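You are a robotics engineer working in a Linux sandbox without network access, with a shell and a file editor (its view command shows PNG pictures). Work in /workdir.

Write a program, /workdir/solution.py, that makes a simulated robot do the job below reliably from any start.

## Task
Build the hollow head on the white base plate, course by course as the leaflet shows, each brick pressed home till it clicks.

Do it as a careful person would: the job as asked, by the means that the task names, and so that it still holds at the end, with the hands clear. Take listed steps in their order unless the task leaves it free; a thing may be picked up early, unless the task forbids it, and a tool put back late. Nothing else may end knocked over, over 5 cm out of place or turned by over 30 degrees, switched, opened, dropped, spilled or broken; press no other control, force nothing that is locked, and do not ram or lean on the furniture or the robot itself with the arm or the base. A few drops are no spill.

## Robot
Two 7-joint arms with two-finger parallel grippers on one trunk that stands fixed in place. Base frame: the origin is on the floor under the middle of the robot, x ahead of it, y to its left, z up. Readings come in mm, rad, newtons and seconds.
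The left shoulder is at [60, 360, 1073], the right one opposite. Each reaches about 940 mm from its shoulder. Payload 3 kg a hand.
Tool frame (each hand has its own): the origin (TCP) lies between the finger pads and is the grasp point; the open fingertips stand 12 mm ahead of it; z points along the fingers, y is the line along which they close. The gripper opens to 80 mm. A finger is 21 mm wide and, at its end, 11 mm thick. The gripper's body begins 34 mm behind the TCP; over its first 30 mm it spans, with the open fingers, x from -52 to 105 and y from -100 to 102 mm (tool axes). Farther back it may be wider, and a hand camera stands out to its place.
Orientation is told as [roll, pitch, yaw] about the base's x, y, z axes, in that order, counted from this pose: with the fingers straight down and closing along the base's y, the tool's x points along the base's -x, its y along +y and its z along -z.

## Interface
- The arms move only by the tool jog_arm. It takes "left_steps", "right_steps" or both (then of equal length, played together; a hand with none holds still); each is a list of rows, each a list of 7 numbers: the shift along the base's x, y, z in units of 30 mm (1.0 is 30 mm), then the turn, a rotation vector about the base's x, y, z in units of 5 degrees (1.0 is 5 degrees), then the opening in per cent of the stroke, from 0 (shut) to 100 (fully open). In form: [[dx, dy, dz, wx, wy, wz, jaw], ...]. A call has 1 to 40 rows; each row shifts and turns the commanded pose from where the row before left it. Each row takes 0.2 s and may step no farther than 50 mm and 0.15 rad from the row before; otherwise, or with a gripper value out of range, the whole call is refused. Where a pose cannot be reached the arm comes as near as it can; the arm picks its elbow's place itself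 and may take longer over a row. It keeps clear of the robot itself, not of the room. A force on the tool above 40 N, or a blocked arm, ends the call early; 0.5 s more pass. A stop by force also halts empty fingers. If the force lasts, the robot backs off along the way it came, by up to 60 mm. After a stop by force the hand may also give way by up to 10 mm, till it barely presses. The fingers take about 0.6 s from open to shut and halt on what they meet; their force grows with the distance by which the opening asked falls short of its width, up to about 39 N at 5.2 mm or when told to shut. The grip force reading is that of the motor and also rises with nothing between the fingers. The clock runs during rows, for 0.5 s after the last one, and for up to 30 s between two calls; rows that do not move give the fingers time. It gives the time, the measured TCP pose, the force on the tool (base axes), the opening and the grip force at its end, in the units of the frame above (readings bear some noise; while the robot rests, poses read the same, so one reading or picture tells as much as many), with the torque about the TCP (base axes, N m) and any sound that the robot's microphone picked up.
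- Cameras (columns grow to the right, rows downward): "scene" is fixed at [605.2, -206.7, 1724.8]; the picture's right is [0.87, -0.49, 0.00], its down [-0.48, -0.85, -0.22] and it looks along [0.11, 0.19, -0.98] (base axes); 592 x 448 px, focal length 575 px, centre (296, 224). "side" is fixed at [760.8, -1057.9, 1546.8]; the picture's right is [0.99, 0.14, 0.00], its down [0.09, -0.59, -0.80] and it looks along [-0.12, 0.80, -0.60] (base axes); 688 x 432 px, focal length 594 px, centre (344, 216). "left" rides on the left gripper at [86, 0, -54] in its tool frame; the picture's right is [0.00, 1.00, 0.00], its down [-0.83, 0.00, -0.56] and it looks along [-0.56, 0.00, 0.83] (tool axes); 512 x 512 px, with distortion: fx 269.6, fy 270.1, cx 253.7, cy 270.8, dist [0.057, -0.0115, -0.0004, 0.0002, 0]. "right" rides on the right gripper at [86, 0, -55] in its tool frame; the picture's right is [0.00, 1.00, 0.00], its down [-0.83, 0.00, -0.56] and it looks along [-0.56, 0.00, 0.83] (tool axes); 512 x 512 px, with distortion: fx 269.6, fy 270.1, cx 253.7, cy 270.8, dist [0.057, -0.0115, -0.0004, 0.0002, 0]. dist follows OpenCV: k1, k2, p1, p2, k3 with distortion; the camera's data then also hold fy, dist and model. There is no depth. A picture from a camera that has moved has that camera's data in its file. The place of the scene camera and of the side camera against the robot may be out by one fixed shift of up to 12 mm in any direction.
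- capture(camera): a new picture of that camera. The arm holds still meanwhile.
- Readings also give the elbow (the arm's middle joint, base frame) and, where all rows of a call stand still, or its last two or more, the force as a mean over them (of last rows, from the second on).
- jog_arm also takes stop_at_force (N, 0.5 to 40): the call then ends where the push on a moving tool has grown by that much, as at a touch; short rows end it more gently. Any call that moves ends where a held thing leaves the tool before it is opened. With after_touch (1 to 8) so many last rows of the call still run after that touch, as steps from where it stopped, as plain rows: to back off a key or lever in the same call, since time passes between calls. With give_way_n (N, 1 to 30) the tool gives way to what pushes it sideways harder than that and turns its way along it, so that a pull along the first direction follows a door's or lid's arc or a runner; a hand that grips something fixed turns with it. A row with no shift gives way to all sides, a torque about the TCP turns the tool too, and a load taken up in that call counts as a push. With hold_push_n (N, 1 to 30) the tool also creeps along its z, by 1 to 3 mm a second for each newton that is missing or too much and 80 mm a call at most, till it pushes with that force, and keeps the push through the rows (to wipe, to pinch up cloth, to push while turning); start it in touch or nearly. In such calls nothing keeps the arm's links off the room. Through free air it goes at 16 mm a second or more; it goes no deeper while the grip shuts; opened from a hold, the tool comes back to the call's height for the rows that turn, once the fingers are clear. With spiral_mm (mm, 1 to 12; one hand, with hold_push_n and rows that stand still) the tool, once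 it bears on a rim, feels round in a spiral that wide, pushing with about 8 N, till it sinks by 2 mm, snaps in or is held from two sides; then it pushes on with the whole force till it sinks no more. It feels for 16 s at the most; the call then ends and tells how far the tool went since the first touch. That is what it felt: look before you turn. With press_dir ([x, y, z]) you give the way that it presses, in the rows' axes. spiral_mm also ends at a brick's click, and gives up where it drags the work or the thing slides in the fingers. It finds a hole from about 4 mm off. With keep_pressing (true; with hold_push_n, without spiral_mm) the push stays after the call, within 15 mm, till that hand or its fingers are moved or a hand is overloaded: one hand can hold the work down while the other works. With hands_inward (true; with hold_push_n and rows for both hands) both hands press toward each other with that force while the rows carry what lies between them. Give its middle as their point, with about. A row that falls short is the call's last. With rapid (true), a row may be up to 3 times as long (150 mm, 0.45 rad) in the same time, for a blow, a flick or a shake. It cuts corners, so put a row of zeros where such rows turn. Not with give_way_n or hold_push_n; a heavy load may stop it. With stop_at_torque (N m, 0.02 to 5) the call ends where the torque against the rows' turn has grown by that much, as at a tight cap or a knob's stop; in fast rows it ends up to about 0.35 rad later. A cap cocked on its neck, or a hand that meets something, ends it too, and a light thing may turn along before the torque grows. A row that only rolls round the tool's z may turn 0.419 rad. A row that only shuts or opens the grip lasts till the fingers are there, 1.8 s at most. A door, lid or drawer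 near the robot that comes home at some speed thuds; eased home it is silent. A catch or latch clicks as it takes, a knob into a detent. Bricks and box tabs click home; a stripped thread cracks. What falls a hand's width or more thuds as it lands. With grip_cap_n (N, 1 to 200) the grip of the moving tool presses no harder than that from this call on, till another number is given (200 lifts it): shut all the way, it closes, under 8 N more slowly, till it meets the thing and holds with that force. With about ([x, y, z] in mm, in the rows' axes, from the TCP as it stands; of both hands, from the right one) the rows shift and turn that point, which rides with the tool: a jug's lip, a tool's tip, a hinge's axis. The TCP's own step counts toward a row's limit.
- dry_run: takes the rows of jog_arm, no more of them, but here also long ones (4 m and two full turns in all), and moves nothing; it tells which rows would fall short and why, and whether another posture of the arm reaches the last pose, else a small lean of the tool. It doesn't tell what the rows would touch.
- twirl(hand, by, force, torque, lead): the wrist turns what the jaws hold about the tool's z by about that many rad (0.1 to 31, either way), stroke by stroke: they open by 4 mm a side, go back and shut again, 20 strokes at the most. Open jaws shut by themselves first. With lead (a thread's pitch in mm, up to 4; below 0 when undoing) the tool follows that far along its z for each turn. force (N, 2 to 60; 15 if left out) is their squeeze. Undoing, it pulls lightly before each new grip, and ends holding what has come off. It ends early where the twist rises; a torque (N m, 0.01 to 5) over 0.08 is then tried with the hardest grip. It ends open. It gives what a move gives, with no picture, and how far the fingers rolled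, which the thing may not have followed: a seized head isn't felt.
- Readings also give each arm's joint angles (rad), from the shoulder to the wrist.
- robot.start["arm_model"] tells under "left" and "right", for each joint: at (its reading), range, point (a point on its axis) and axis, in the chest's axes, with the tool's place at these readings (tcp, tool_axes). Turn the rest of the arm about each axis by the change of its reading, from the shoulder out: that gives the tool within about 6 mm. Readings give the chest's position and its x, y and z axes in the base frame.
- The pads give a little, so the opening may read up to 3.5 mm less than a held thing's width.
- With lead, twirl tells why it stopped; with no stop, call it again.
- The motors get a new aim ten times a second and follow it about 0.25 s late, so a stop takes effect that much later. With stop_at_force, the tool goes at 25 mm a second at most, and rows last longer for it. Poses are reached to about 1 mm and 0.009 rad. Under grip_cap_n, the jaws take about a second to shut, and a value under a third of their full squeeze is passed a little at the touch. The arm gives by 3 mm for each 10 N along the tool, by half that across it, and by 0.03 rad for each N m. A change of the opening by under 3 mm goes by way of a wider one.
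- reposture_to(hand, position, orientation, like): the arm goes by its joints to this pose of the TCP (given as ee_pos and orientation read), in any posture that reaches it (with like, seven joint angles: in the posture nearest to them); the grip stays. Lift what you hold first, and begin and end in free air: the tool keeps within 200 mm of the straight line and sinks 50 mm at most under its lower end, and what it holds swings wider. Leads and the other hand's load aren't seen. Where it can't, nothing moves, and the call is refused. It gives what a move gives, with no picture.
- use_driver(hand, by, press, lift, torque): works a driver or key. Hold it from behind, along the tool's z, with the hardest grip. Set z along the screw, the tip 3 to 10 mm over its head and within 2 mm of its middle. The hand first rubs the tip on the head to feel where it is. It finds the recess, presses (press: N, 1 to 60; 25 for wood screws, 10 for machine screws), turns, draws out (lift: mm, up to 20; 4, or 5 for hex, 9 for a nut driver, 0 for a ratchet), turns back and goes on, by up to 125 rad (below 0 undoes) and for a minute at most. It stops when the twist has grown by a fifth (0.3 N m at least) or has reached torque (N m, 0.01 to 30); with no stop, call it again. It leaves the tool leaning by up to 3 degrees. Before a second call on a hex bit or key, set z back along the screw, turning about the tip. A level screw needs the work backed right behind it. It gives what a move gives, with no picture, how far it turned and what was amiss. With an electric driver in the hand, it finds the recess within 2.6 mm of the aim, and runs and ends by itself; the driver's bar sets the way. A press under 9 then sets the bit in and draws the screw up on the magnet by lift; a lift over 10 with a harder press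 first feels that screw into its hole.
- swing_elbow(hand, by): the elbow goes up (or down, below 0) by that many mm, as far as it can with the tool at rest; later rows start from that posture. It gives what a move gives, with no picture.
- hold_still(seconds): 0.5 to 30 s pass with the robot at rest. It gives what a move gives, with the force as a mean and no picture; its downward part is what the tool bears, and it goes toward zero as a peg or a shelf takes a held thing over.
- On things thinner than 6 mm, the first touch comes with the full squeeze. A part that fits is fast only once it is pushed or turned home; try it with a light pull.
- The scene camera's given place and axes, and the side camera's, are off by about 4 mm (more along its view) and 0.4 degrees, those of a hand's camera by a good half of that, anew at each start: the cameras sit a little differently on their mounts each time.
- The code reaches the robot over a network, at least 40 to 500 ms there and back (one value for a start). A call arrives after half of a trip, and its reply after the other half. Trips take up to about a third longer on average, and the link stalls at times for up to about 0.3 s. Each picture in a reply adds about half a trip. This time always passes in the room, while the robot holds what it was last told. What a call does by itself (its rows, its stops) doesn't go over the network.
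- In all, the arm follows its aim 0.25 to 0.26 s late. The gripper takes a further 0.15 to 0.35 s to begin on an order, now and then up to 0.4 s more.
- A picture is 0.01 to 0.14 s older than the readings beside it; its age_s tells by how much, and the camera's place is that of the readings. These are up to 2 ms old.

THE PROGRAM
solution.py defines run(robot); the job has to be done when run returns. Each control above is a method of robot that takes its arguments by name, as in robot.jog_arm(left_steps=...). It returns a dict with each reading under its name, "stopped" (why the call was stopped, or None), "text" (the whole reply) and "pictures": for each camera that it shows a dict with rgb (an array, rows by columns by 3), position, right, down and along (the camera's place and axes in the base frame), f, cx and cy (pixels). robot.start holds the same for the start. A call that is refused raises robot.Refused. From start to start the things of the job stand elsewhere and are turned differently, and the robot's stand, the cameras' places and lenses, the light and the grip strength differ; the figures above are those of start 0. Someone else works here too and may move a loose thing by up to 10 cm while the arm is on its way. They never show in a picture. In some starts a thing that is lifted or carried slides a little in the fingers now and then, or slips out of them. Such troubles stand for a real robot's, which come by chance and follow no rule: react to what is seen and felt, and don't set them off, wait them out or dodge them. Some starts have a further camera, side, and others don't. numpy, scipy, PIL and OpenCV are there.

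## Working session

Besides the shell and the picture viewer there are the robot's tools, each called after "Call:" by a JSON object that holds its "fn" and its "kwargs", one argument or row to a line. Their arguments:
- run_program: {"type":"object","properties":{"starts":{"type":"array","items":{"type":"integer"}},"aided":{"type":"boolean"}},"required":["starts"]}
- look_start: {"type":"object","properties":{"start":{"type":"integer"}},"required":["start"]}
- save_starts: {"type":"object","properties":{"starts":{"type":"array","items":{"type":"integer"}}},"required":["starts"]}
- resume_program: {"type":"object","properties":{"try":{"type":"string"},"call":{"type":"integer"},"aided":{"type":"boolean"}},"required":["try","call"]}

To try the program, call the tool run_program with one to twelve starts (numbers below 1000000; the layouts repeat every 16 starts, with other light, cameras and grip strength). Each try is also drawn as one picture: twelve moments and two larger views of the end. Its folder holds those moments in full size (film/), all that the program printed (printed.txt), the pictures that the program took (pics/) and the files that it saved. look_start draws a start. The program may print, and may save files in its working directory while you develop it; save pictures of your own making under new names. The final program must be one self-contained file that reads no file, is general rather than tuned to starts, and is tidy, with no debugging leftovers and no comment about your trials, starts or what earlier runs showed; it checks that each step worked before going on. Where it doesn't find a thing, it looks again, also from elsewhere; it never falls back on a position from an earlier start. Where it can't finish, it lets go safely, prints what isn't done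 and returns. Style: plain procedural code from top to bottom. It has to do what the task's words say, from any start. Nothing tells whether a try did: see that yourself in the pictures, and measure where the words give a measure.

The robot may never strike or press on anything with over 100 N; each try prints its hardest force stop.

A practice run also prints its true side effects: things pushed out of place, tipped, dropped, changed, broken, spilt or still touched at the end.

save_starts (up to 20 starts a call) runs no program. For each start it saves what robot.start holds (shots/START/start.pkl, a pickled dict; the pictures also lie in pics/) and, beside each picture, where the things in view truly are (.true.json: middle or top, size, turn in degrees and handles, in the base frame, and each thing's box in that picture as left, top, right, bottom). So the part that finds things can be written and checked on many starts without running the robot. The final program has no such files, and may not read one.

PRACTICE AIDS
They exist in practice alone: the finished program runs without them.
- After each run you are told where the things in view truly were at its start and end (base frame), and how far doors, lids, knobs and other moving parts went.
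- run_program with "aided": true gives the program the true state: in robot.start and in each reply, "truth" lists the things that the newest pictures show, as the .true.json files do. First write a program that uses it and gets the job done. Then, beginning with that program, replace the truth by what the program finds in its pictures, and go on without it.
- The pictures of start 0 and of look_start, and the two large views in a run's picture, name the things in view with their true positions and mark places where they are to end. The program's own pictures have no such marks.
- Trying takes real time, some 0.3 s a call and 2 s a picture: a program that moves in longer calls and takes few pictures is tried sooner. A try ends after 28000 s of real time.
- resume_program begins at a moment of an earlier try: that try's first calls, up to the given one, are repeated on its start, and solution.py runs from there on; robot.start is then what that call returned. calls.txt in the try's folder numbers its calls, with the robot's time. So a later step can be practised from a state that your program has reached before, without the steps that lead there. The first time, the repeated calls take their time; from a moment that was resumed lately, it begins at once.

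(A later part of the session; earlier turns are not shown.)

```bash
cd /workdir/dev; cat p5_build.py
```

```text
# ---------------------------------------------------------------- taking bricks

def build_grips(job, part, along, height):
    """The grips, with the fingers straight down and across the brick, from which a part can be set."""
    return [SimpleNamespace(hand=job.hand, width=2 * PITCH, least=13, spare=6, flip=0,
                            pose=level(0, 0, 0, turn) @ pose((along, 0, height)))
            for turn in np.arange(0, 6, np.pi / 2 if part.length == 2 else np.pi)]


def carry_grips(job, brick):
    """All grips that will do to carry a brick elsewhere, the surest first.

    For a toppled brick those come first from which a flip of the wrist sets it upright.
    """
    points, grips = put(brick.pose, brick_points(brick.length)), []
    leans = [(tilt, 0) for tilt in (0, 12, -12, 22, 30, 37)]
    leans += [(-12, 49), (0, 37), (37, -49), (25, -37)] if brick.pose[2, 2] < 0.8 else []
    for across in np.vstack([brick.pose[:3, :3].T, -brick.pose[:3, :3].T]):
        if abs(across[2]) > 0.6:
            continue
        frame = level(*points.mean(0)[:2], 0, np.arctan2(-across[0], across[1]))
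        x, y, z = put(inv(frame), points).T
        for hand, (tilt, flip), skew, out, side, depth in itertools.product(
                HANDS, leans, (0, 18, -18), (0, x.max() - 5, x.max() + 1), (1, -1), (8.3, 5.5)):
            lean, askew = np.radians((tilt, skew))
            place = (frame @ level(side * out, 0, z[abs(x - side * out) < 7].max() - depth, askew)
                     @ pose((0, 0, FINGERTIP * np.cos(lean) + 10.5 * abs(np.sin(lean))), (0, lean, 0)))
            upright = (pose(turn=np.radians(flip) * place[:3, 1]) @ brick.pose)[2, 2]
            cost = (abs(tilt) + abs(flip) + 2 * abs(skew) + 28 * (out / x.max()) ** 2 - 8 * depth + y.max() / 2
                    + 20 * (hand != job.hand) - 300 * min(upright, 0.65))
            grips.append((cost, SimpleNamespace(hand=hand, width=2 * y.max() + 22 * abs(np.sin(askew)), least=7, spare=0,
                                                flip=np.radians(flip), pose=inv(brick.pose) @ place)))
    return [grip for _, grip in sorted(grips, key=lambda pair: pair[0])]


def choose_grip(job, brick, grips):
    """The first grip for which there is reach and room, with the opening to go down with, or None."""
    for grip in grips:
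        place = brick.pose @ grip.pose
        if min(leeway(job, grip.hand, raised(place, by)) for by in (0, CRUISE - LOW_GRIP)) > grip.spare:
            for play in (18, 12, 7):
                if finger_room(job, place, grip.width + play, brick) > (2.5 if play > 7 else 1):
                    return grip, grip.width + play
    return None


def holds(job, hand):
    return job.opening[hand] == 0 and job.reading[hand + "_opening"] > 6


def footing(place, brick, flip):
    """The level frame on which a brick held from a pose stands when the wrist has flipped, in the hand's frame."""
    flipped = place @ pose(turn=(0, flip, 0))
    lying = flipped @ inv(place) @ brick.pose
    points = put(lying, brick_points(brick.length))
    lowest = min(points[:, 2].min(), put(flipped, grid((-10.5, 10.5), [0], [-FINGERTIP]))[:, 2].min() - 2)
    return inv(flipped) @ level(*points.mean(0)[:2], lowest, np.arctan2(lying[1, 0], lying[0, 0]))


def grab(job, brick, grips):
    """Grips a brick whose pose is known and takes it off the list; tells whether a hand holds it."""
    choice = choose_grip(job, brick, grips)
    if choice is None:
        return False
    grip, opening = choice
    hand, place = grip.hand, brick.pose @ grip.pose
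    job.opening[hand] = opening
    if reach_with(job, hand, raised(place, CRUISE - LOW_GRIP)) and feel_to(job, hand, place):
        settle(job, hand, place, 1.0)
        if grip.least < set_jaws(job, hand, 0) < grip.width + 3:
            job.loose = [other for other in job.loose if other is not brick]
            job.load = SimpleNamespace(hand=hand, brick=brick, pose=footing(tool(job, hand), brick, grip.flip), source=place)
            print("  gripped", hand, opening, job.reading[hand + "_opening"], job.reading[hand + "_grip_force"], job.load.pose[:3, 3], grip.flip)  #DBG
            return True
        print("  missed", job.reading[hand + "_opening"])  #DBG
        set_jaws(job, hand, opening)
    lift(job, hand)
    note_stray(job, brick, brick.pose, 30)
    return False


def pick(job, brick, grips):
    """Looks at a listed brick from close by and grips it; tells whether a hand holds it."""
    grips = sorted(grips, key=lambda grip: grip.spare and abs(wrapped(
        yaw_of(brick.pose @ grip.pose) - bearing(job, grip.hand, brick.pose))))
    grip, opening = choose_grip(job, brick, grips)
    job.opening[grip.hand] = opening
    seen = inspect(job, brick, grip.hand, raised(brick.pose @ grip.pose, CRUISE - LOW_GRIP))
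    if seen is None:
        note_stray(job, brick, brick.pose, 20)
    if seen is None or (seen.colour, seen.length) != (brick.colour, brick.length):
        return False
    period = np.pi / 2 if seen.length == 2 else np.pi
    seen.pose = level(*seen.pose[:3, 3], yaw_of(brick.pose) + wrapped(yaw_of(seen.pose) - yaw_of(brick.pose), period))
    return grab(job, seen, grips)


def on_table(job, point):
    """Whether a point lies between the places where the bricks and the plate lay."""
    return cv2.pointPolygonTest(job.ground, tuple(point[:2]), True) > 10


def free_spots(job, near):
    """Places on the table between the bricks and the plate, the roomy and near ones first."""
    low, high = job.ground.min(0), job.ground.max(0)
    spots = grid(np.arange(low[0], high[0], 12), np.arange(low[1], high[1], 12), [job.table])
    spots = spots[[on_table(job, spot) for spot in spots]]
    room = thing_gaps(job, spots)
    costs = norm(spots - near, axis=1) + 12 * (55 - room).clip(0)
    return [spots[index] for index in np.argsort(costs) if room[index] > 30]


def resting_places(job):
    """Poses of the hand from which the held brick can be let go on the table and be taken by the builder."""
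    hand, brick, held = job.load.hand, job.load.brick, job.load.pose
    here, opening = tool(job, hand), job.reading[hand + "_opening"] + 12
    facing = yaw_of(here) - yaw_of(inv(held)) - bearing(job, hand, here)
    grips = [build_grips(job, brick, along, LOW_GRIP) for along in (-8, 0, 8)]
    for spot, turn in itertools.product(free_spots(job, (here @ held)[:3, 3]), (0, 0.7, -0.7, 1.4, -1.4)):
        laid = SimpleNamespace(pose=level(*spot, bearing(job, hand, pose(spot)) + facing + turn))
        place, over = laid.pose @ inv(held), level(*spot + (0, 0, LOW_GRIP), bearing(job, job.hand, laid.pose))
        if (all(leeway(job, hand, raised(place, by)) > 5 and leeway(job, job.hand, raised(over, by)) > 20
                for by in (0, CRUISE - LOW_GRIP))
                and finger_room(job, place, opening, None) > 1 and all(choose_grip(job, laid, some) for some in grips)):
            yield place
    yield job.load.source


def put_down(job):
    """Lays the held brick where the builder can take it, and goes elsewhere if something is in the way."""
    hand, brick, blocked = job.load.hand, job.load.brick, []
    opening = max(job.reading[hand + "_opening"] + 12, 26)
    for place in resting_places(job) if holds(job, hand) else ():
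        if any(apart(place, other) < 45 for other in blocked) and place is not job.load.source:
            continue
        print("  put down at", place[:3, 3])  #DBG
        if travel(job, hand, raised(place, CRUISE - LOW_GRIP)) and holds(job, hand):
            feel_to(job, hand, raised(place, 0.3))
        if tool(job, hand)[2, 3] - place[2, 3] < 7 or not holds(job, hand):
            break
        blocked.append(place)
    if holds(job, hand):
        rest = tool(job, hand) @ job.load.pose
        brick.pose = level(*rest[:2, 3], job.table, yaw_of(rest))
        job.loose.append(brick)
    else:
        print("  lost it", tool(job, hand)[:3, 3])  #DBG
        note_stray(job, brick, tool(job, hand), 80)
    set_jaws(job, hand, opening)
    job.load = None
    lift(job, hand)


def rescue(job, stray):
    """Looks for a brick that has fallen or that lies awkwardly, and lays it on a free spot."""
    stray.pose = locate(job, stray)
    if stray.pose is not None and grab(job, stray, carry_grips(job, stray)):
        put_down(job)


def take(job, part, along, height):
    """Gets a brick for a part into the builder's fingers, by way of a free spot if need be."""
    grips, searches = build_grips(job, part, along, height), 0
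    for _ in range(20):
        bricks = listed(job, part)
        ready = next((brick for brick in bricks if choose_grip(job, brick, grips)), None)
        if job.strays:
            rescue(job, job.strays.pop())
        elif ready:
            if pick(job, ready, grips):
                return
        elif bricks:
            other_grips = carry_grips(job, bricks[0])
            if choose_grip(job, bricks[0], other_grips) is None:
                print("  no grip for", bricks[0].pose[:2, 3])  #DBG
                job.loose = [other for other in job.loose if other is not bricks[0]]
            elif pick(job, bricks[0], other_grips):
                put_down(job)
        elif searches < 3:
            print("  sweep")  #DBG
            search(job, part)
            searches += 1
        else:
            break
    raise Trouble(f"no {part.colour} 2 x {part.length} brick could be taken")


# ---------------------------------------------------------------- setting bricks

def neighbour_sides(job, part):
    """For each brick of its course that a part touches, the direction away from it in the plate's frame."""
    def half(other):
        return abs(seat_of(other)[:2, :2]) @ brick_half(other.length)

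    sides = []
    for other in job.built:
        offset = (seat_of(part) - seat_of(other))[:2, 3]
        gaps = abs(offset) - half(part) - half(other)
        if other.course == part.course and gaps.max() < 1:
            sides.append(np.sign(offset) * (gaps > 0))
    return sides


def refit_plate(job, view):
    """Brings the plate's pose up to date with a picture of the builder's; gives the pose as seen, or None."""
    solids = [leaflet_solid(job.leaflet)]
    if job.load:
        solids.append(put(tool(job, job.hand) @ job.load.pose, brick_corners(job.load.brick.length)))
    edges = fit_plate(view, job.plate, np.array([5, 5, 1, 0.01, 0.01, 0.05]), job.built, solids)
    if edges is None:
        return None
    job.plate = level(*edges.pose[:2, 3], job.plate[2, 3], yaw_of(edges.pose))
    return edges.pose


def sight(job, part, attempt):
    """Finds the plate anew and measures the held brick; tells whether it still lies as it was gripped.

    Where it seems to have shifted, two pictures with different things behind it have to agree.
    """
    hand, shifts = job.hand, []
    for ahead, aside in np.roll(((50, 0), (30, 35), (30, -35), (0, 0), (60, 30), (10, -20)), -attempt, 0):
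        yaw = yaw_of(job.plate @ seat_of(part) @ inv(job.load.pose))
        place = view_pose(job, ahead, CRUISE - PLATE_THICK, yaw, aside=aside)
        there = holds(job, hand) and leeway(job, hand, place) > 0 and travel(job, hand, place)
        if not there or not holds(job, hand):
            continue
        view = look(job, hand)
        if refit_plate(job, view) is None:
            find_plate_again(job)
            continue
        shift = near_end(view, tool(job, hand) @ job.load.pose, part.length)
        print("  plate", job.plate[:2, 3], np.degrees(yaw_of(job.plate)).round(2), "end", shift)  #DBG
        if abs(shift) < 1 or any(abs(shift - other) < 0.3 for other in shifts):
            job.load.pose = job.load.pose @ pose((shift + job.bias[0], 0, 0))
            return abs(shift) < 2 and leeway(job, hand, job.plate @ seat_of(part) @ inv(job.load.pose)) > -4
        shifts.append(shift)
        if len(shifts) == 3:
            break
    return False


def seat_offset(job, part):
    """The held brick's shift and turn from its seat, as a new picture shows them, or None."""
    plate = refit_plate(job, look(job, job.hand))
    if plate is None or not holds(job, job.hand):
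        return None
    off = step_between(plate @ seat_of(part), tool(job, job.hand) @ job.load.pose)
    print("    off", off[:3] @ tool(job, job.hand)[:3, :3], off[3:] * 1e3, force(job, job.hand), job.plate[:2, 3])  #DBG
    return off


def touch_beside(job, part, away, height):
    """Rests the held brick on studs beside its seat, which shows how high it lies in the fingers.

    Gives its offset from the seat, or None where it comes to rest at another height.
    """
    hand = job.hand
    goal = pose(away + (0, 0, height)) @ job.plate @ seat_of(part) @ inv(job.load.pose)
    if not travel(job, hand, raised(goal, job.table + CRUISE - goal[2, 3])) or not feel_to(job, hand, raised(goal, 2)):
        return None
    for count in range(5):
        jog(job, hand, [np.array([0, 0, -0.5 if count else -1.5, 0, 0, 0])] * 2, 3)
        if force(job, hand)[2] > 1.2:
            break
    off = seat_offset(job, part)
    if off is None or abs(off[2] - height) > 1.3:
        return None
    ray = job.mount[:3, 3] - put(job.load.pose, (-brick_half(part.length)[0], 0, 0))
    cure = np.array([ray[0] / ray[2], 0, 1]) * (height - off[2])
    job.load.pose = pose(cure) @ job.load.pose
    off[:3] += tool(job, hand)[:3, :3] @ cure
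    return off


def seek(job, part, off, height, sinks):
    """Lifts the held brick and lands it again round its seat, till it sinks under a height; gives its offset or None.

    The arm moves in steps coarser than the play of the studs, so this takes a few landings.
    """
    hand, aim = job.hand, None
    for along, across in SEEK:
        push = np.array([0, 0, GIVE * max(force(job, hand)[2], 0)])
        new_aim = tool(job, hand)[:3, :3] @ (along, across, 0) + (0, 0, height - 1.5)
        shift = new_aim - (off[:3] - push if aim is None else 0.4 * aim + 0.6 * (off[:3] - push))
        hop, aim = 1.6 + push[2], new_aim
        up, over = np.array([0, 0, 1, 0, 0, 0]), np.r_[shift[:2], 0, -0.6 * off[3:]]
        if not jog(job, hand, [hop * up, 0 * up, over, 0 * up] + [(shift[2] - hop) / 2 * up] * 2, 3):
            return None
        off = seat_offset(job, part)
        if off is None or off[2] < height - sinks:
            return off
    return None


def press_on_top(job, part):
    """Presses a brick that lies loose on its place with the shut fingertips; tells whether it clicked."""
    hand = job.hand
    top = level(*(job.plate @ seat_of(part))[:3, 3] + (0, 0, COURSE + STUD + FINGERTIP), yaw_of(tool(job, hand)))
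    job.goal = top  #DBG
    follow(job, hand, way_between(job, hand, tool(job, hand), raised(top, 8), 10))
    set_jaws(job, hand, 0)
    settle(job, hand, raised(top, 2.5), 0.7)
    return press(job, hand, 36)


def set_between(job, part):
    """Feeds a brick, held by its top, into the gap between two others and presses it home from above."""
    hand = job.hand
    off = touch_beside(job, part, 3.5 * job.plate[:3, 0], COURSE + STUD)
    off = None if off is None else seek(job, part, off, COURSE, 0.7)
    if off is None:
        return False
    place = raised(tool(job, hand), -off[2])
    feel_to(job, hand, raised(place, 3.2))
    seat_offset(job, part)  #DBG
    set_jaws(job, hand, 24)
    job.load = None
    feel_to(job, hand, raised(place, -1))
    set_jaws(job, hand, 14.5)
    set_jaws(job, hand, 24)
    look(job, hand)  #DBG
    if press_on_top(job, part):
        return True
    raise Trouble("the brick between the eyes did not click")


def set_on_studs(job, part, away):
    """Sets the held brick on its studs and presses it home; tells whether it clicked.

    Where it slides in the fingers first, the fingertips press it from above. If that fails too, it is gripped again.
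    """
    hand = job.hand
    off = touch_beside(job, part, 2.2 * job.plate[:3, :2] @ np.sign(away), STUD)
    off = None if off is None else seek(job, part, off, STUD, 0.2)
    job.goal = job.plate @ seat_of(part) @ inv(job.load.pose)  #DBG
    if off is None:
        return False
    place = tool(job, hand)
    clicked = press(job, hand, 36)
    set_jaws(job, hand, 22)
    if clicked or press_on_top(job, part):
        job.bias -= 0.4 * off[:3] @ place[:3, :2]
        print("  clicked; bias", job.bias)  #DBG
        job.load = None
        return True
    print("  regrip")  #DBG
    feel_to(job, hand, raised(tool(job, hand), 6))
    set_jaws(job, hand, 22)
    feel_to(job, hand, place)
    set_jaws(job, hand, 0)
    return False


def find_plate_again(job):
    """Finds the plate from well above, once it has been moved."""
    for height in (190, 310):
        if search_from(job, height, [job.plate[2, 3]]) is not None:
            return
    raise Trouble("the base plate is gone")


def make_room(job):
    """Where the builder cannot get at all seats, drags the plate the shortest way to a place where it can."""
    if seat_leeway(job, job.hand, job.plate) > 0:
        return
    steps = np.arange(-120, 121, 12)
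    grab = job.plate @ seat_of(job.built[-1]) @ pose((0, 0, COURSE)) if job.built else job.plate
    for shift in sorted(grid(steps, steps, [0]), key=norm)[1:]:
        if not on_table(job, job.plate[:3, 3] + shift) or seat_leeway(job, job.hand, pose(shift) @ job.plate) < 12:
            continue
        for hand, turn in itertools.product(by_preference(job), (0, 0.6, -0.6, 1.2, -1.2)):
            start = level(*grab[:3, 3] + (0, 0, STUD + FINGERTIP), bearing(job, hand, grab) + turn)
            if min(leeway(job, hand, pose(by) @ start) for by in ((0, 0, 0), (0, 0, 50), shift)) < 0:
                continue
            print("  make room", shift, hand, turn)  #DBG
            job.opening[hand] = 0
            if reach_with(job, hand, raised(start, 30)) and feel_to(job, hand, raised(start, 2)):
                follow(job, hand, way_between(job, hand, tool(job, hand), raised(start, -3), 2), 2)
                print("  pressing", force(job, hand))  #DBG
                jog(job, hand, [np.r_[shift, 0, 0, 0] / 20] * 20)
            lift(job, hand)
            job.opening[hand] = 30
            job.plate = pose(shift) @ job.plate
            return find_plate_again(job)


def build(job, part):
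    """Takes a brick for a part of the plan and sets it, with new tries where that fails."""
    hand, sides = job.hand, neighbour_sides(job, part)
    away = sum(sides) if sides else np.array([part.x, part.y])
    for _ in range(6):
        make_room(job)
        turn = max((0, np.pi), key=lambda turn: -abs(wrapped(yaw_of(job.plate @ seat_of(part)) + turn - bearing(job, hand, job.plate)))
                   + min(leeway(job, hand, job.plate @ seat_of(part) @ level(0, 0, LOW_GRIP, turn)), 0))
        take(job, part, part.grip * np.cos(turn), LOW_GRIP if away.any() else HIGH_GRIP)
        held = job.load.pose
        job.load.pose = pose((held[0, 3], job.bias[1], held[2, 3]), (0, turn_of(held @ level(0, 0, 0, -yaw_of(held)))[1], 0))
        seat = SimpleNamespace(**{**vars(part), "way": part.way + np.degrees(turn)})
        for attempt in range(2):
            if not sight(job, seat, attempt):
                break
            done = set_on_studs(job, seat, away) if away.any() else set_between(job, seat)
            lift(job, hand)
            if done:
                job.built.append(part)
                return
        put_down(job)
    raise Trouble(f"a {part.colour} 2 x {part.length} brick would not click")


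def run(robot):
    chest = pose(robot.start["chest position"])
    chest[:3, :3] = np.transpose(robot.start["chest axes"])
    job = SimpleNamespace(
        robot=robot, reading=robot.start, clicks=0, opening=dict.fromkeys(HANDS, STROKE),
        shoulder={hand: put(chest, robot.start["arm_model"][hand]["point"][1]) for hand in HANDS},
        hand=None, mount=None, lens=None, shifts={}, plate=None, table=0.0, leaflet=None, ground=[],
        loose=[], strays=[], built=[], load=None, bias=np.zeros(2))
    job.aim = {hand: tool(job, hand) for hand in HANDS}
    DEV(job)  #DBG
    try:
        survey(job) if not job.built and job.mount is None else None
        for part in PLAN[len(job.built):]:
            MARK(job, part)  #DBG
            build(job, part)
    except (Trouble, robot.Refused) as trouble:
        print(f"Stopped: {trouble}.")
    try:
        if job.load:
            put_down(job)
        for hand in HANDS:
            park(job, hand)
    except (Trouble, robot.Refused) as trouble:
        print(f"While clearing away: {trouble}.")
    MARK(job, None)  #DBG
    for part in PLAN[len(job.built):]:
        print(f"Not done: step {part.step}, {part.colour} 2 x {part.length} brick.")
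    print(f"{len(job.built)} of {len(PLAN)} bricks are pressed home.")
```

```bash
cd /workdir/dev; cat p9_dev.py ev.sh ed.py lib.py show.py w5.py; ls /workdir/runs | tail -30
```

```text
import pickle, builtins, time, re, random as _random
np.set_printoptions(linewidth=220, suppress=True, precision=2)
_lines = []
_out = open("dbg.txt", "w")


def print(*a):
    builtins.print(*a, file=_out, flush=True)
    if str(a[0]).startswith(("Stopped", "While", "==S")) or "pressed home" in str(a[0]):
        builtins.print(*a)


class Counter:
    def __init__(self, robot):
        self._r, self.n = robot, 0

    def __getattr__(self, name):
        f = getattr(self._r, name)
        if name in ("start", "Refused"):
            return f

        def call(*a, **k):
            self.n += 1
            if self.n - _last[0] > 420:
                _last[0] = self.n
                raise Trouble("dev: too many calls for one part")
            if name == "jog_arm" and _armed and _job[0].load and holds(_job[0], _job[0].load.hand):
                key = _job[0].load.hand + "_steps"
                rows = k.get(key, [])
                if _armed[0] < len(rows):
                    at = _armed.pop()
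                    k[key] = rows[:at] + [row[:6] + [50] for row in (rows + [[0] * 7] * 3)[at:at + 3]]
                    f(**k)
                    r = dict(f(**{key: [[0] * 6 + [50]] * 2}))
                    r = dict(f(**{key: [[0] * 7] * 4}))
                    r["stopped"] = "dev drop"
                    return r
                _armed[0] -= len(rows)
            r = f(*a, **k)
            if name == "capture" and "truth" in r:
                _truth[0] = r["truth"]
                _truths[self.n] = r["truth"]
            if name == "capture":
                _shots.append((self.n, k["camera"], {a: b for a, b in _job[0].reading.items() if a != "pictures"}, _job[0].mount, _job[0].lens))
                print("  picture", self.n, k["camera"])
            return r
        return call


_shots, _job, _last = [], [], [0]


LEFT, _armed, _truth, _truths, _dropped = [], [], [[]], {}, set()
_sight = sight


def sight(job, part, attempt):
    _armed.clear()
    if DROP and len(job.built) not in _dropped and len(job.built) >= DROP[1]:
        _dropped.add(len(job.built))
        if _random.random() < DROP[0]:
            _armed.append(_random.randint(DROP[2], DROP[3]))
    return _sight(job, part, attempt)


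def STRAY(job, stray, views):
    ns = [s[0] for s in _shots[-len(views):]]
    T = {(t["name"], tuple(t["centre"])): t for n in ns for t in _truths.get(n, [])}
    T = [t for t in T.values() if "brick" in t["name"] and stray.colour in t["name"] and norm(t["centre"][:2] - stray.pose[:2, 3]) < stray.doubt + 30
         and all(norm(t["centre"] - put(job.plate @ seat_of(p), (0, 0, 5.6))) > 2.5 for p in job.built)]
    print("  stray", job.robot.n, stray.colour, stray.length, stray.pose[:2, 3], "views", ns, "truth", [(t["centre"], t["size"][0], t["yaw"], t["tilt"]) for t in T])
    pickle.dump(({k: v for k, v in vars(job).items() if k not in ("robot", "reading")}, stray, ns, T), open(f"stray{job.robot.n}.pkl", "wb"))
    pickle.dump(_shots, open("shots.pkl", "wb"))


def DEV(job):
    _job.append(job)
    job.robot = Counter(job.robot)
    if RESUME:
        for k, v in pickle.loads(bytes.fromhex(RESUME)).items():
            setattr(job, k, v)
        job.aim = {hand: tool(job, hand) for hand in HANDS}


def MARK(job, part):
    if part is None:
        print("left", len(LEFT), np.percentile(norm(np.array(LEFT)[:, :3], axis=1), [50, 90, 99]), np.mean(LEFT, 0)[:3])
        return pickle.dump(_shots, open("shots.pkl", "wb"))
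    _last[0] = job.robot.n
    print("== part", len(job.built), part.colour, part.length, "call", job.robot.n, "t", job.reading["t"], "loose", len(job.loose), time.strftime("%H:%M:%S"))
    pickle.dump({k: v for k, v in vars(job).items() if k not in ("robot", "reading")}, open(f"state{len(job.built)}.pkl", "wb"))
    pickle.dump(_shots, open("shots.pkl", "wb"))
    if len(job.built) >= LIMIT:
        raise Trouble("limit")
#!/bin/bash
# ev.sh RUN : incidents per try
for r in /workdir/runs/$(printf %03d ${1%%_*})_start$( [[ $1 == *_* ]] && echo ${1##*_} || echo '*'); do echo "$(basename $r): $(grep -E "^== part|^   ! st|lost|missed|not there|no way|no grip|sweep|put down|make room|Stopped|While|regrip|short|pressed home|thud" $r/dbg.txt | sed -E 's/== part ([0-9]+).*/[\1]/; s/.*limit at 40.*click/F40c/; s/.*limit at 40.*/F40/; s/.*! stopped.*as was asked.*/touch/; s/ *put down.*/put/; s/ *short.*/short/; s/ *not there/gone/' | tr '\n' ' ' | sed -E 's/(\[[0-9]+\] )+(\[[0-9]+\] )/\2/g' | cut -c1-700)"; done
def sub(f,a,b,n=1):
    s=open(f).read(); assert s.count(a)>=1,(f,a); assert n!=1 or s.count(a)==1,(f,a,s.count(a)); open(f,'w').write(s.replace(a,b))
def between(f,a,b,new):
    s=open(f).read(); i=s.index(a); j=s.index(b,i); open(f,'w').write(s[:i]+new+s[j:])
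import pickle,sys,json,glob,re
for _p in ('p1_head','p2_vision','p3_motion','p4_find','p5_build'): exec(open(f'/workdir/dev/{_p}.py').read())
np.set_printoptions(linewidth=200,suppress=True,precision=2)
def rundir(n):
    a,_,b=str(n).partition('_');return glob.glob(f'/workdir/runs/{int(a):03d}_start{b or "*"}')[0]
def files(run):
    F=sorted([f for f in glob.glob(f'{run}/pics/*.png') if not f.split('/')[-1].startswith('000')],key=lambda f:int(f.split('/')[-1].split('_')[0]))
    N=[int(m) for m in re.findall(r'picture (\d+)',open(f'{run}/dbg.txt').read())]
    return dict(zip(N[::-1],F[::-1])) if len(F)>len(N) else dict(zip(N,F))
def picture(f):
    p=json.load(open(f[:-4]+'.json'));p['rgb']=cv2.imread(f)[...,::-1];return p
def shot(run,n):
    for k,c,r,m,l in pickle.load(open(f'{run}/shots.pkl','rb')):
        if k==n:
            v=make_view(picture(files(run)[n]));H=None
            if c in HANDS:
                H=tool(SimpleNamespace(reading=r),c);v.fingers=[put(H,s) for s in finger_solids(r[c+'_opening'])]
                if m is not None and c==pickle.load(open(f'{run}/state0.pkl','rb'))['hand']: v.camera,v.lens=H@m,l
            return v,H,r
exec(open('/workdir/dev/lib.py').read())
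# show.py run n n n ... [crop=x0,y0,w]
run=rundir(sys.argv[1]);F=files(run);crop=[a for a in sys.argv if a.startswith('crop=')];I=[]
for a in sys.argv[2:]:
    if a.isdigit():
        i=cv2.imread(F[int(a)])
        if crop: x,y,w=map(int,crop[0][5:].split(','));i=i[y:y+w,x:x+w]
        i=cv2.resize(i,(512,512),interpolation=cv2.INTER_CUBIC);cv2.putText(i,a,(5,25),0,.8,(0,0,255),2);I.append(i)
        if 'blue' in sys.argv: I.append(cv2.cvtColor(np.clip(i[...,0]*2.,0,255).astype('u1'),cv2.COLOR_GRAY2BGR))
c=min(len(I),4 if len(I) in(4,7,8) or len(I)>9 else 3)
I+=[I[0]*0]*(-len(I)%c)
cv2.imwrite('/workdir/view/a.png',np.vstack([np.hstack(I[k:k+c]) for k in range(0,len(I),c)]))
exec(open('/workdir/dev/lib.py').read())
# w5.py RUN[_START][:call] ... [pic]  : refit the strays offline
rows=[];_fit=fit_stray
for a in sys.argv:
    if '=' in a: exec(a)
for arg in [a for a in sys.argv[1:] if a[0].isdigit()]:
  rn,_,only=arg.partition(':')
  for run in ([rundir(rn)] if '_' in rn else sorted(glob.glob(f'/workdir/runs/{int(rn):03d}_*'))):
    for f in sorted(glob.glob(f'{run}/stray{only or "*"}.pkl'),key=lambda f:int(re.findall(r'(\d+).pkl',f)[0])):
        st,s,ns,T=pickle.load(open(f,'rb'));job=SimpleNamespace(**st)
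        views=[shot(run,n)[0] for n in ns];look_round=lambda job,spot:views;STRAY=lambda *a:0;keep=[]
        fit_stray=lambda v,signs,*a:(keep.extend(signs),_fit(v,signs,*a))[1]
        tag=f"{run.split('/')[-1].replace('_start','_').lstrip('0')}:{ns[-1]}";print(tag,s.colour,s.length,'built',len(job.built),[(t['centre'],t['yaw'],t['tilt']) for t in T],end='')
        P=locate(job,s)
        if 'pic' in sys.argv:
            top,bot=[],[]
            for v,g in list(zip(views,keep))[:7]:
                c=project(v,(P if P is not None else s.pose)[:3,3]).clip(70,441).astype(int);sl=np.s_[c[1]-70:c[1]+70,c[0]-70:c[0]+70]
                im=cv2.resize((255*(v.rgb[...,::-1][sl]/255)**.7).astype('u1'),(280,280),interpolation=cv2.INTER_CUBIC)
                gg=cv2.cvtColor(cv2.resize((128+100*g[sl]).astype('u1'),(280,280),interpolation=cv2.INTER_NEAREST),cv2.COLOR_GRAY2BGR)
                if P is not None:
                    h=cv2.convexHull(((project(v,put(P,brick_corners(s.length)))-(c-70)+.25)*2).round().astype(np.int32));cv2.polylines(gg,[h],True,(0,0,255),1)
                top.append(im);bot.append(gg)
            cv2.putText(top[0],tag,(5,20),0,.7,(0,0,255),2)
            for r in ((top,bot) if 'raw' not in sys.argv else (top,)): rows.append(np.hstack(r+[r[0]*0]*(7-len(r))))
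if rows: cv2.imwrite('/workdir/view/a.png',np.vstack(rows))
018_start6
019_start6
020_start12
020_start14
020_start3
020_start5
021_start0
021_start1
021_start10
021_start11
021_start13
021_start15
021_start2
021_start4
021_start6
021_start7
021_start8
021_start9
022_start18
022_start29
023_start16
023_start17
023_start20
023_start23
023_start24
023_start25
023_start26
023_start27
023_start34
023_start45
```

```bash
cd /workdir/dev; ./ev.sh 23; cd ../runs; echo; grep -vE "^    (off|press|eased)|settled|^   plate" 023_start17/dbg.txt | sed -n '1,200p' | cut -c1-200 | tail -n +25 | head -130
```

```text
023_start16: [6] put short [8]   lost it [652.  -82.  815.6] touch touch put touch touch put touch touch put touch touch put touch touch put Stopped: a black 2 x 4 brick would not click. 8 of 18 bricks are pressed home. 
023_start17: [0] put F40c [3] put touch gone gone gone put gone gone gone put gone gone gone short short short short short short short put short short short short gone short gone gone short short short short short short short put short short short gone gone short gone short short short short put short short short gone gone short short short short short short short short put short short short short gone short gone short gone short short short short short short short short short put short short short short gone short gone short short short short short short short short short put short short short short gone short gone short short short short short short short short short put short short short short gone sh
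023_start20: short [1] gone gone gone short   missed 0.0 short short short short short short short short F40 put put touch put touch gone gone gone put gone gone gone put short gone gone gone put gone gone gone put gone gone gone put gone gone gone short short short touch put gone gone gone put touch gone gone gone put gone gone gone Stopped: dev: too many calls for one part. 1 of 18 bricks are pressed home. 
023_start23: short short [0] short [2] short short touch short short F40c [4] short short short [5] short short short short put short [6] short touch [7] put [8] put [9] put [10] short short put short short short short short   lost it [578.4  40.1 818.4] put touch [12] put F40   lost it [632.1 -53.7 763.3] put short short short short short short [13] short gone short gone gone short short short short short short short short   missed 0.1 short short short short short short short short   missed 0.0 short short short short short short short short short short   missed 0.0 short short short short short short short short short short   missed 0.0 short short short short short short short short short short short
023_start24: [1] short [2] short short [3] short short short [5] short [6]   sweep short [7] put short short short short short short short short   lost it [656.4 -87.2 815.5] put [8] put [9]   lost it [700.1 -57.2 816.9] put short [10] short   lost it [669.7 -88.8 814.8] put short put put put short put short short put Stopped: a black 2 x 4 brick would not click. 10 of 18 bricks are pressed home. 
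023_start25: [2] short put short short touch touch touch put touch put [5] put short [6]   sweep [7] put [9] put short short [10] short short put short short   lost it [728.3  76.  815.6] put [11]   lost it [689.1 137.2 815.5] put touch [12] put   lost it [687.5 160.1 813.9] put touch put [13]   lost it [686.5  89.9 813.8]   sweep   sweep short short short short   sweep short short short short short short short short short short short short short short short Stopped: no black 2 x 2 brick could be taken. short 13 of 18 bricks are pressed home. 
023_start26: [7]   sweep [9]   lost it [583.4 -60.4 816. ] touch touch put touch touch put touch touch put touch touch put touch touch put Stopped: a black 2 x 4 brick would not click. 9 of 18 bricks are pressed home. 
023_start27: [2] short [5]   lost it [609.3  52.2 814.4] put [6]   lost it [574.8  36.5 817.3] short touch put    ! stopped in row 12 (left hand): the held thing left the tool; the commanded pose is now the measured one None   lost it [515.1 123.9 771.3] put [8]   lost it [613.2  63.9 816.6] put touch touch put touch touch put touch touch put touch touch put touch touch put Stopped: a black 2 x 4 brick would not click. 8 of 18 bricks are pressed home. 
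023_start34: [0]   sweep [3] touch [4]   missed 0.0 [6] short   lost it [663.4 128.  814.5] put put put put short touch put put Stopped: a black 2 x 6 brick would not click. 6 of 18 bricks are pressed home. 
023_start45:    ! reach out of reach, approached as far as the arm can: row 6 (row 6: the arm would meet the other arm;short short    ! reach out of reach, approached as far as the arm can: row 5 (row 5: the arm would meet the other arm;short short [2]    ! reach out of reach, approached as far as the arm can: row 12 (row 12: the arm would meet the other arm;short short [3]    ! reach out of reach, approached as far as the arm can: row 14 (row 14: the arm would meet the other arm;short short [5] short put touch short short short short    ! reach out of reach, approached as far as the arm can: row 1 (row 1: the arm would meet the other arm;short short    ! reach out of reach, approached as far as the arm 

  picture 33 right
search plate (array([568.,   1., 748.]), np.float64(84.0))
  picture 35 right
  adjust [-0.01  0.01  0.  ] [0.4  0.12 0.08] 0.12201066846284428 [-0.01  0.03] [ 0.07 -0.07] [566.54   0.73 747.67] 83.68 0.143
  picture 37 right
  adjust [ 0.05 -1.92  4.07] [-0.74 -0.16  0.42] 0.35082265166141613 [0.16 0.44] [-0.07  0.12] [567.33   1.18 742.46] 83.64 0.174
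  picture 39 right
  adjust [-0.55 -0.07  4.82] [ 3.24  2.22 -2.98] 0.06677855774734005 [-0.15 -0.21] [-0.06  0.08] [568.49   1.81 743.43] 83.89 0.193
  picture 41 right
  adjust [-0.59  0.05  4.99] [ 3.28  1.54 -1.97] -0.1796522194062914 [-0.06 -0.28] [-0.09  0.11] [568.58   1.68 743.59] 83.83 0.198
  picture 43 right
  adjust [-0.6   0.1   5.02] [ 3.59  1.53 -2.05] -0.30523052108474547 [-0.1  -0.46] [-0.07  0.09] [568.57   1.68 743.75] 83.85 0.203
  picture 45 right
  adjust [-0.42 -0.27  5.21] [ 1.89  1.79 -2.59] -0.1156472466390246 [-0.08 -0.29] [ 0.01 -0.02] [568.66   1.86 743.4 ] 83.88 0.228
  picture 47 right
  adjust [-0.53 -0.23  4.9 ] [ 0.79  0.52 -1.18] -0.015138799338990937 [-0.48  0.16] [-0.04  0.04] [568.59   1.81 743.37] 83.79 0.251
  picture 49 right
  adjust [-0.3  -0.21  4.87] [ 0.78 -0.36  0.2 ] 0.060577042383246994 [-0.28  0.15] [-0.01  0.01] [568.63   1.86 743.35] 83.7 0.258
  picture 51 right
  adjust [-0.29 -0.28  5.  ] [ 1.02 -0.41  0.19] 0.007901443853560243 [-0.25 -0.01] [-0.04  0.07] [568.64   1.85 743.26] 83.7 0.256
leaflet [ 917.11 -138.16  740.06] -89.0 {'scene': array([-8.36,  0.85,  0.  ]), 'side': array([-11.36,  -2.15,   0.  ])}
== part 0 yellow 4 call 51 t 99.0 loose 18 14:27:58
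   elbow [-127.6, -572.7, 1239.7] [-2.501, 1.218, 2.374, 2.597, -0.709, 1.621, 0.269]
   elbow [-140.0, -466.0, 1307.6] [-2.855, 0.974, 2.566, 2.634, -0.469, 1.414, 0.009] [ 0.34  0.66 -1.2  -0.    0.   -0.01] bow: [-140.0, -466.0, 1307.6]
right hand out of reach, approached as far as the arm can: row 1
chest position: [0.2, 0.1, 1073.0]
chest axes: [[1.0, 0.0, 0.0], [0.0, 1.0, -0.0001], [0.0, 0.0001, 1.0]]
  picture 55 left
  seen yellow 4 [671.67 250.26] 108.0 0.44
  gripped left 33.800000000000864 14.8 20.6 [  0.17   1.07 -15.14] 0.0
  put down at [609.81 175.21 755.2 ]
  picture 65 right
  seen yellow 4 [609.8  172.95] 100.5 0.61
  gripped right 34.0 14.8 21.3 [  0.38  -0.32 -15.94] 0
  picture 71 right
  plate [568.34   1.85] -96.3 end -0.020000000000003126
  picture 75 right
  picture 77 right
   ! stopped in row 4 (right hand): the force on the tool passed its limit at 40 N (the readings are from after the stop); the commanded pose is now the measured one click
  clicked; bias [-0.12  0.2 ]
== part 1 black 4 call 94 t 183.2 loose 16 14:30:12
  picture 96 right
  seen black 4 [ 632.72 -122.48] 144.8 0.66
  gripped right 34.0 14.8 20.7 [ -0.32   0.24 -15.05] 0
  picture 102 right
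  plate [565.82   1.03] -96.21 end 0.8599999999999977
  picture 106 right
  picture 108 right
  picture 110 right
   ! None click
  clicked; bias [-0.03  0.11]
== part 2 black 4 call 117 t 224.8 loose 15 14:31:21
  picture 119 right
  seen black 4 [ 555.44 -195.12] 139.5 0.56
  gripped right 34.0 14.7 21.3 [ -0.83   0.14 -15.24] 0
  picture 124 right
  plate [566.34   1.62] -96.6 end 0.7399999999999975
  picture 128 right
  picture 130 right
  picture 132 right
  picture 134 right
  picture 136 right
   ! None click
  clicked; bias [-0.06  0.04]
== part 3 black 4 call 142 t 267.6 loose 13 14:32:34
  picture 144 right
  seen black 4 [579.73 211.28] 21.0 0.52
  gripped right 34.0 14.7 20.9 [  0.23   0.27 -15.55] 0
  picture 150 right
  plate [565.87   1.52] -96.66 end 0.2199999999999971
  picture 154 right
  picture 156 right
  picture 158 right
  picture 161 right
  picture 163 right
search plate None
  picture 165 right
search plate (array([601.  , 109.  , 743.26]), np.float64(12.0))
  put down at [562.91  -4.68 755.09]
   ! stopped in row 13 (right hand): the force on the tool changed by as much as was asked; the commanded pose now lies on the row's line, as far along as the tool got None
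  picture 171 right
   not there
  picture 173 right
   not there
  picture 175 right
   not there
  picture 177 right
  picture 179 right
  picture 181 right
  picture 183 right
  picture 185 right
  picture 187 right
  picture 189 right
  stray 189 black 4 [564.81  -5.51] views [177, 179, 181, 183, 185, 187, 189] truth [([536.0, 13.0, 749.0], 32.0, 13.0, 0), ([518.0, -16.0, 749.0], 32.0, 103.0, 0), ([565.0, -5.0, 750.0], 32.0, 103.0,
  stray fit [566.13  -5.75 746.67] [  9.44  -2.14 -75.6 ] cover 412.331156582601 gap -0.0005426804289072606
  gripped right 35.63391196581438 14.9 20.6 [ -0.11   0.33 -17.85] 0.0
  put down at [563.21  -4.53 757.9 ]
  picture 199 right
   not there
  picture 201 right
   not there
  picture 203 right
   not there
  picture 205 right
  picture 207 right
  picture 209 right
  picture 211 right
  picture 213 right
  picture 215 right
  picture 217 right
  stray 217 black 4 [562.88  -3.04] views [205, 207, 209, 211, 213, 215, 217] truth [([534.0, 15.0, 749.0], 32.0, 14.0, 0), ([516.0, -14.0, 749.0], 32.0, 104.0, 0), ([563.0, -2.0, 750.0], 32.0, 104.0,
  stray fit [563.7   -2.81 746.86] [ -8.45  -3.4  106.26] cover 419.30285877537807 gap -0.031177125577642073
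  gripped right 35.56268044122726 14.8 21.3 [ -0.1   -0.3  -18.88] 0.0
  put down at [562.51  -4.79 758.93]
  picture 227 right
   not there
  picture 229 right
   not there
  picture 231 right
   not there
   short [ 2.85 -2.13 -2.34  0.   -0.    0.  ]
  picture 233 right
  picture 235 right
  picture 237 right
   short [ 2.57 -2.03 -2.94 -0.    0.    0.01]
  picture 239 right
   short [ 3.14 -2.14 -2.84 -0.01  0.    0.  ]
  picture 241 right
   short [ 2.92 -2.22 -2.54 -0.   -0.    0.  ]
  picture 243 right
```

```bash
cd /workdir/runs; awk '/== part 3/,/picture 171/' 023_start17/dbg.txt | cut -c1-220; cd ../dev; python3 show.py 23_17 150 154 156 158 161 163 165 171
```

```text
== part 3 black 4 call 142 t 267.6 loose 13 14:32:34
  picture 144 right
  seen black 4 [579.73 211.28] 21.0 0.52
   settled 1 [0.13 0.38 0.06] [-0.72  1.87 -1.48]
  gripped right 34.0 14.7 20.9 [  0.23   0.27 -15.55] 0
  picture 150 right
   plate [-0.1  -0.49  0.29] [-1.2   1.38 -2.2 ] [1.   1.   1.   1.   0.99] 562 0.15
  plate [565.87   1.52] -96.66 end 0.2199999999999971
  picture 154 right
   plate [-0.   -0.02 -0.11] [ 1.41 -1.06  1.24] [1.   0.4  1.   1.   0.97] 299 0.25
    off [ 1.08 -2.89  1.19] [1.1  0.29 3.06] [-0.28 -0.43  2.71] [565.85   1.53]
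  picture 156 right
   plate [-0.03 -0.05  0.15] [1.33 0.75 1.38] [1.   0.5  0.91 1.   0.98] 311 0.26
    off [ 0.21 -0.52  1.67] [ 1.28  0.18 -6.32] [-0.27 -0.49  2.66] [565.8    1.57]
  picture 158 right
   plate [-0.91 -0.57  0.6 ] [-14.2  -17.09  -7.78] [1.   0.   0.43 1.   0.26] 132 0.25
  picture 161 right
   plate [ 7.88 -8.03  6.57] [-10.85 274.18 200.57] [0.04 0.28 0.04 0.15 0.02] 29 0.43
  picture 163 right
search plate None
  picture 165 right
search plate (array([601.  , 109.  , 743.26]), np.float64(12.0))
  put down at [562.91  -4.68 755.09]
   ! stopped in row 13 (right hand): the force on the tool changed by as much as was asked; the commanded pose now lies on the row's line, as far along as the tool got None
  picture 171 right
```

View /workdir/view/a.png

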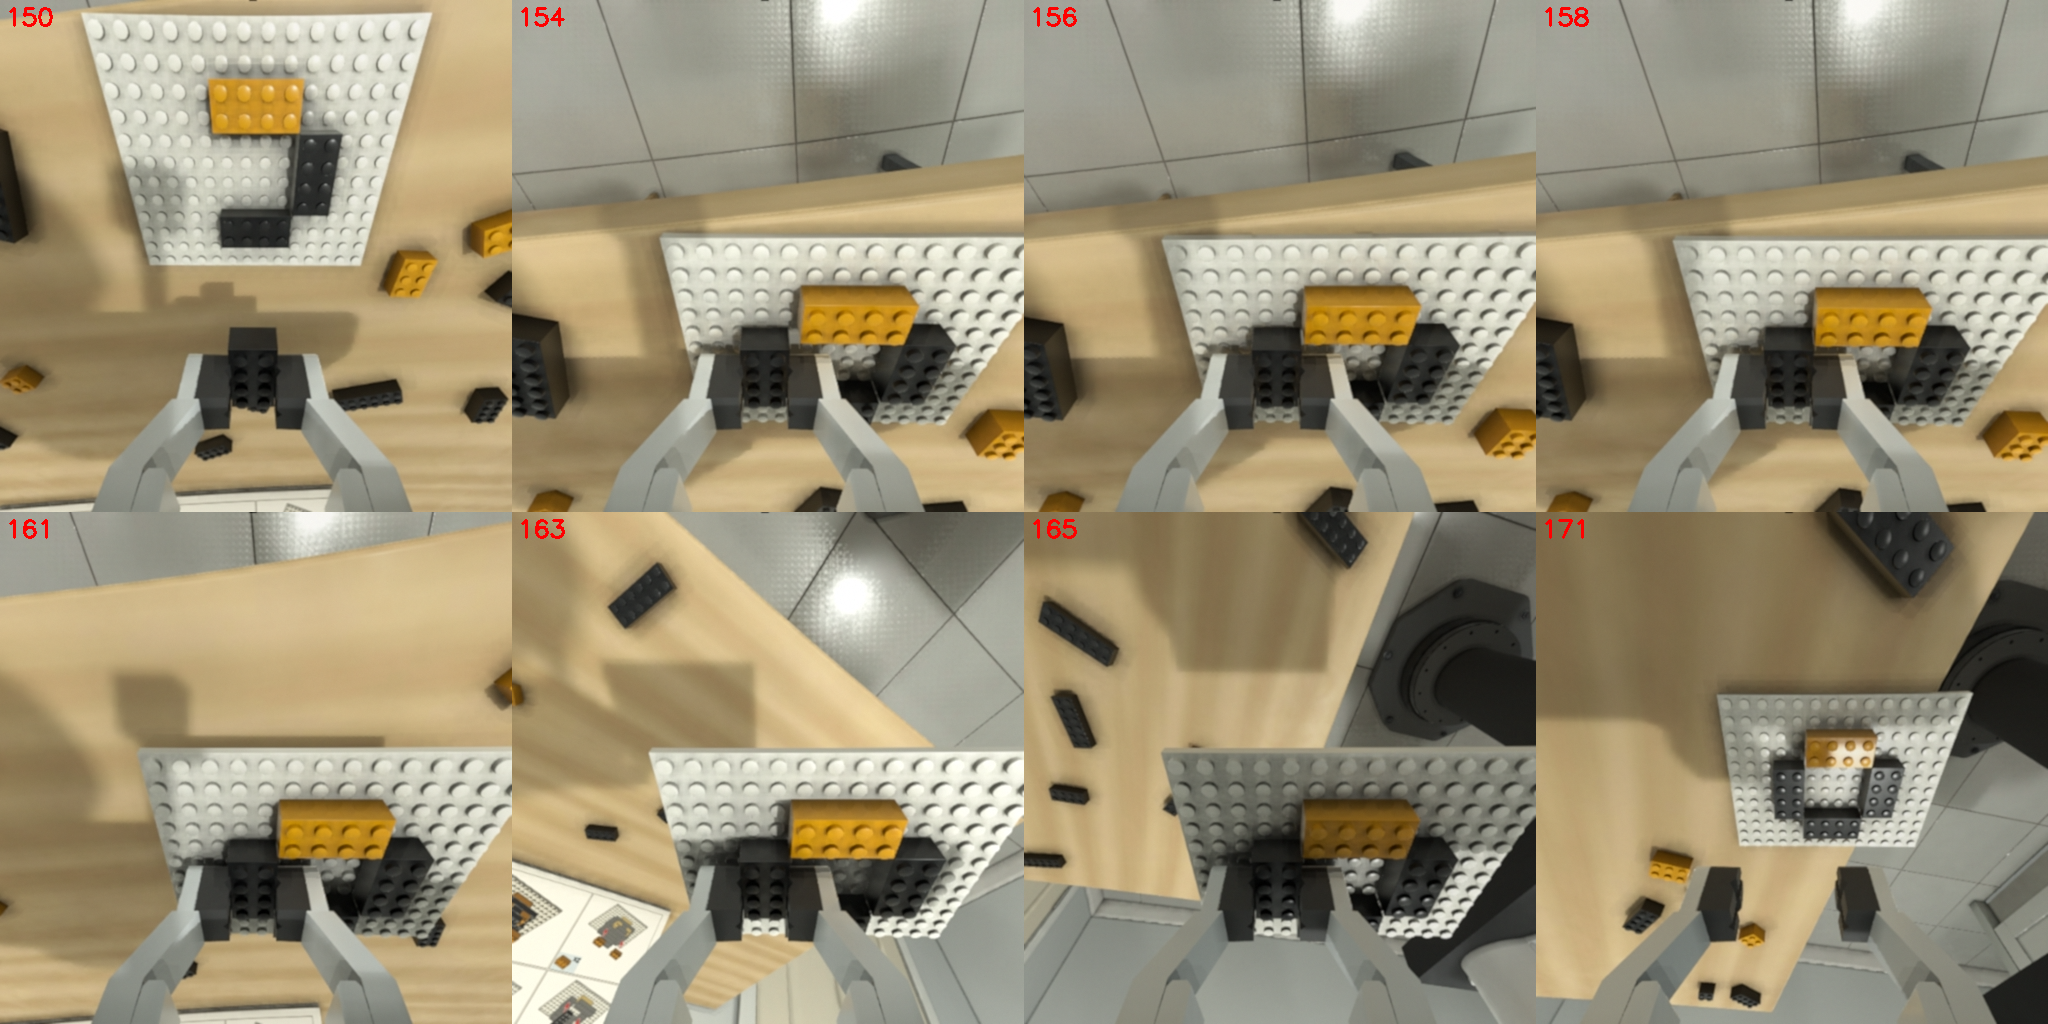

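```bash
cd /workdir/runs; awk '/== part 0/,/missed/' 023_start20/dbg.txt | cut -c1-220 | head -90
```

```text
== part 0 yellow 4 call 26 t 56.2 loose 18 14:25:29
  picture 28 left
  seen yellow 4 [489.23 254.57] 144.0 0.37
   settled 2 [-0.47  0.37  0.35] [-1.61  1.18  5.68]
  gripped left 34.0 14.6 39.6 [ -0.66   0.07 -15.16] 0
  picture 35 left
   plate [0.11 0.17 0.03] [-0.05  0.63  0.04] [1.   1.   0.   1.   0.99] 651 0.15
  plate [512.39 103.04] 29.8 end 0.3399999999999972
  picture 39 left
   plate [ 0.28 -0.51 -0.07] [-1.37 -0.66 -0.57] [1.   1.   1.   0.42 0.97] 404 0.23
    off [-0.14 -3.06  1.54] [2.6  2.25 0.43] [-1.19  0.67  4.75] [512.89 102.73]
  picture 41 left
   plate [ 0.05 -0.24 -0.08] [-1.89 -1.46 -0.55] [1.   1.   1.   0.5  0.98] 404 0.24
    off [-0.64  0.46  1.69] [2.65 3.2  0.98] [-0.24 -0.27  0.31] [513.05 102.55]
  picture 43 left
   plate [-0.08  0.24 -0.  ] [-2.75 -0.66  0.65] [1.   1.   1.   0.42 0.98] 404 0.24
    off [-0.09  0.02  1.3 ] [2.06 1.94 0.34] [0.65 0.24 2.44] [512.86 102.72]
    press [-0.93  0.65 -4.  ] [-0.23 -0.01  1.26] [ 0.99 -1.74  0.34] [-0.86  1.52 11.25]
    press [-2.09  1.5  -8.  ] [-0.16  0.3   1.06] [-6.82 -6.21  0.33] [-0.94 -1.36 16.85]
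   ! None click
    press [ -3.26   1.91 -12.  ] [-0.05 -0.11 -0.04] [-4.59 -6.08  0.33] [-2.02  1.55 25.08]
    eased [-0.39  1.12  0.86] [-0.06  0.04  0.22]
  clicked; bias [ 0.04 -0.01]
== part 1 black 4 call 49 t 102.4 loose 16 14:27:10
  picture 51 left
   not there
  picture 53 left
   not there
  picture 55 left
   not there
  picture 57 left
   plate [-0.27  1.12  0.4 ] [ 0.65 -0.83 -2.16] [1.   1.   0.67 1.   1.  ] 443 0.19
  picture 59 left
   plate [ 0.3  -1.29 -2.24] [-13.59 -48.21  19.08] [0.45 1.   0.89 0.87 0.4 ] 297 0.37
  picture 61 left
   plate [0.19 2.13 0.94] [  3.3   -1.59 -15.84] [1. 1. 0. 1. 1.] 358 0.21
  picture 63 left
   plate [-0.59 -0.92  0.31] [ 1.64 -0.87 -1.22] [1. 1. 0. 1. 1.] 398 0.12
   short [-1.45 -1.78  3.65  0.    0.    0.  ]
  picture 65 left
   plate [ 0.08 -0.2   0.45] [1.03 1.32 1.58] [1. 1. 1. 1. 1.] 579 0.14
  picture 67 left
   plate [ 0.17 -0.1   0.7 ] [1.3  9.82 0.64] [0.   1.   0.   1.   0.92] 125 0.15
  picture 69 left
   plate [-0.    0.34  0.9 ] [ 5.43  1.85 -1.83] [1. 1. 0. 1. 1.] 276 0.1
  stray 69 black 4 [541.59 210.57] views [57, 59, 61, 63, 65, 67, 69] truth []
  stray fit [559.98 266.05 756.76] [ -41.49  107.44 -146.69] cover 192.55746047939195 gap -1.4818072055252287
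   settled 2 [ 0.29 -0.26 -0.2 ] [-0.03 -5.1   4.16]
  missed 0.0
```

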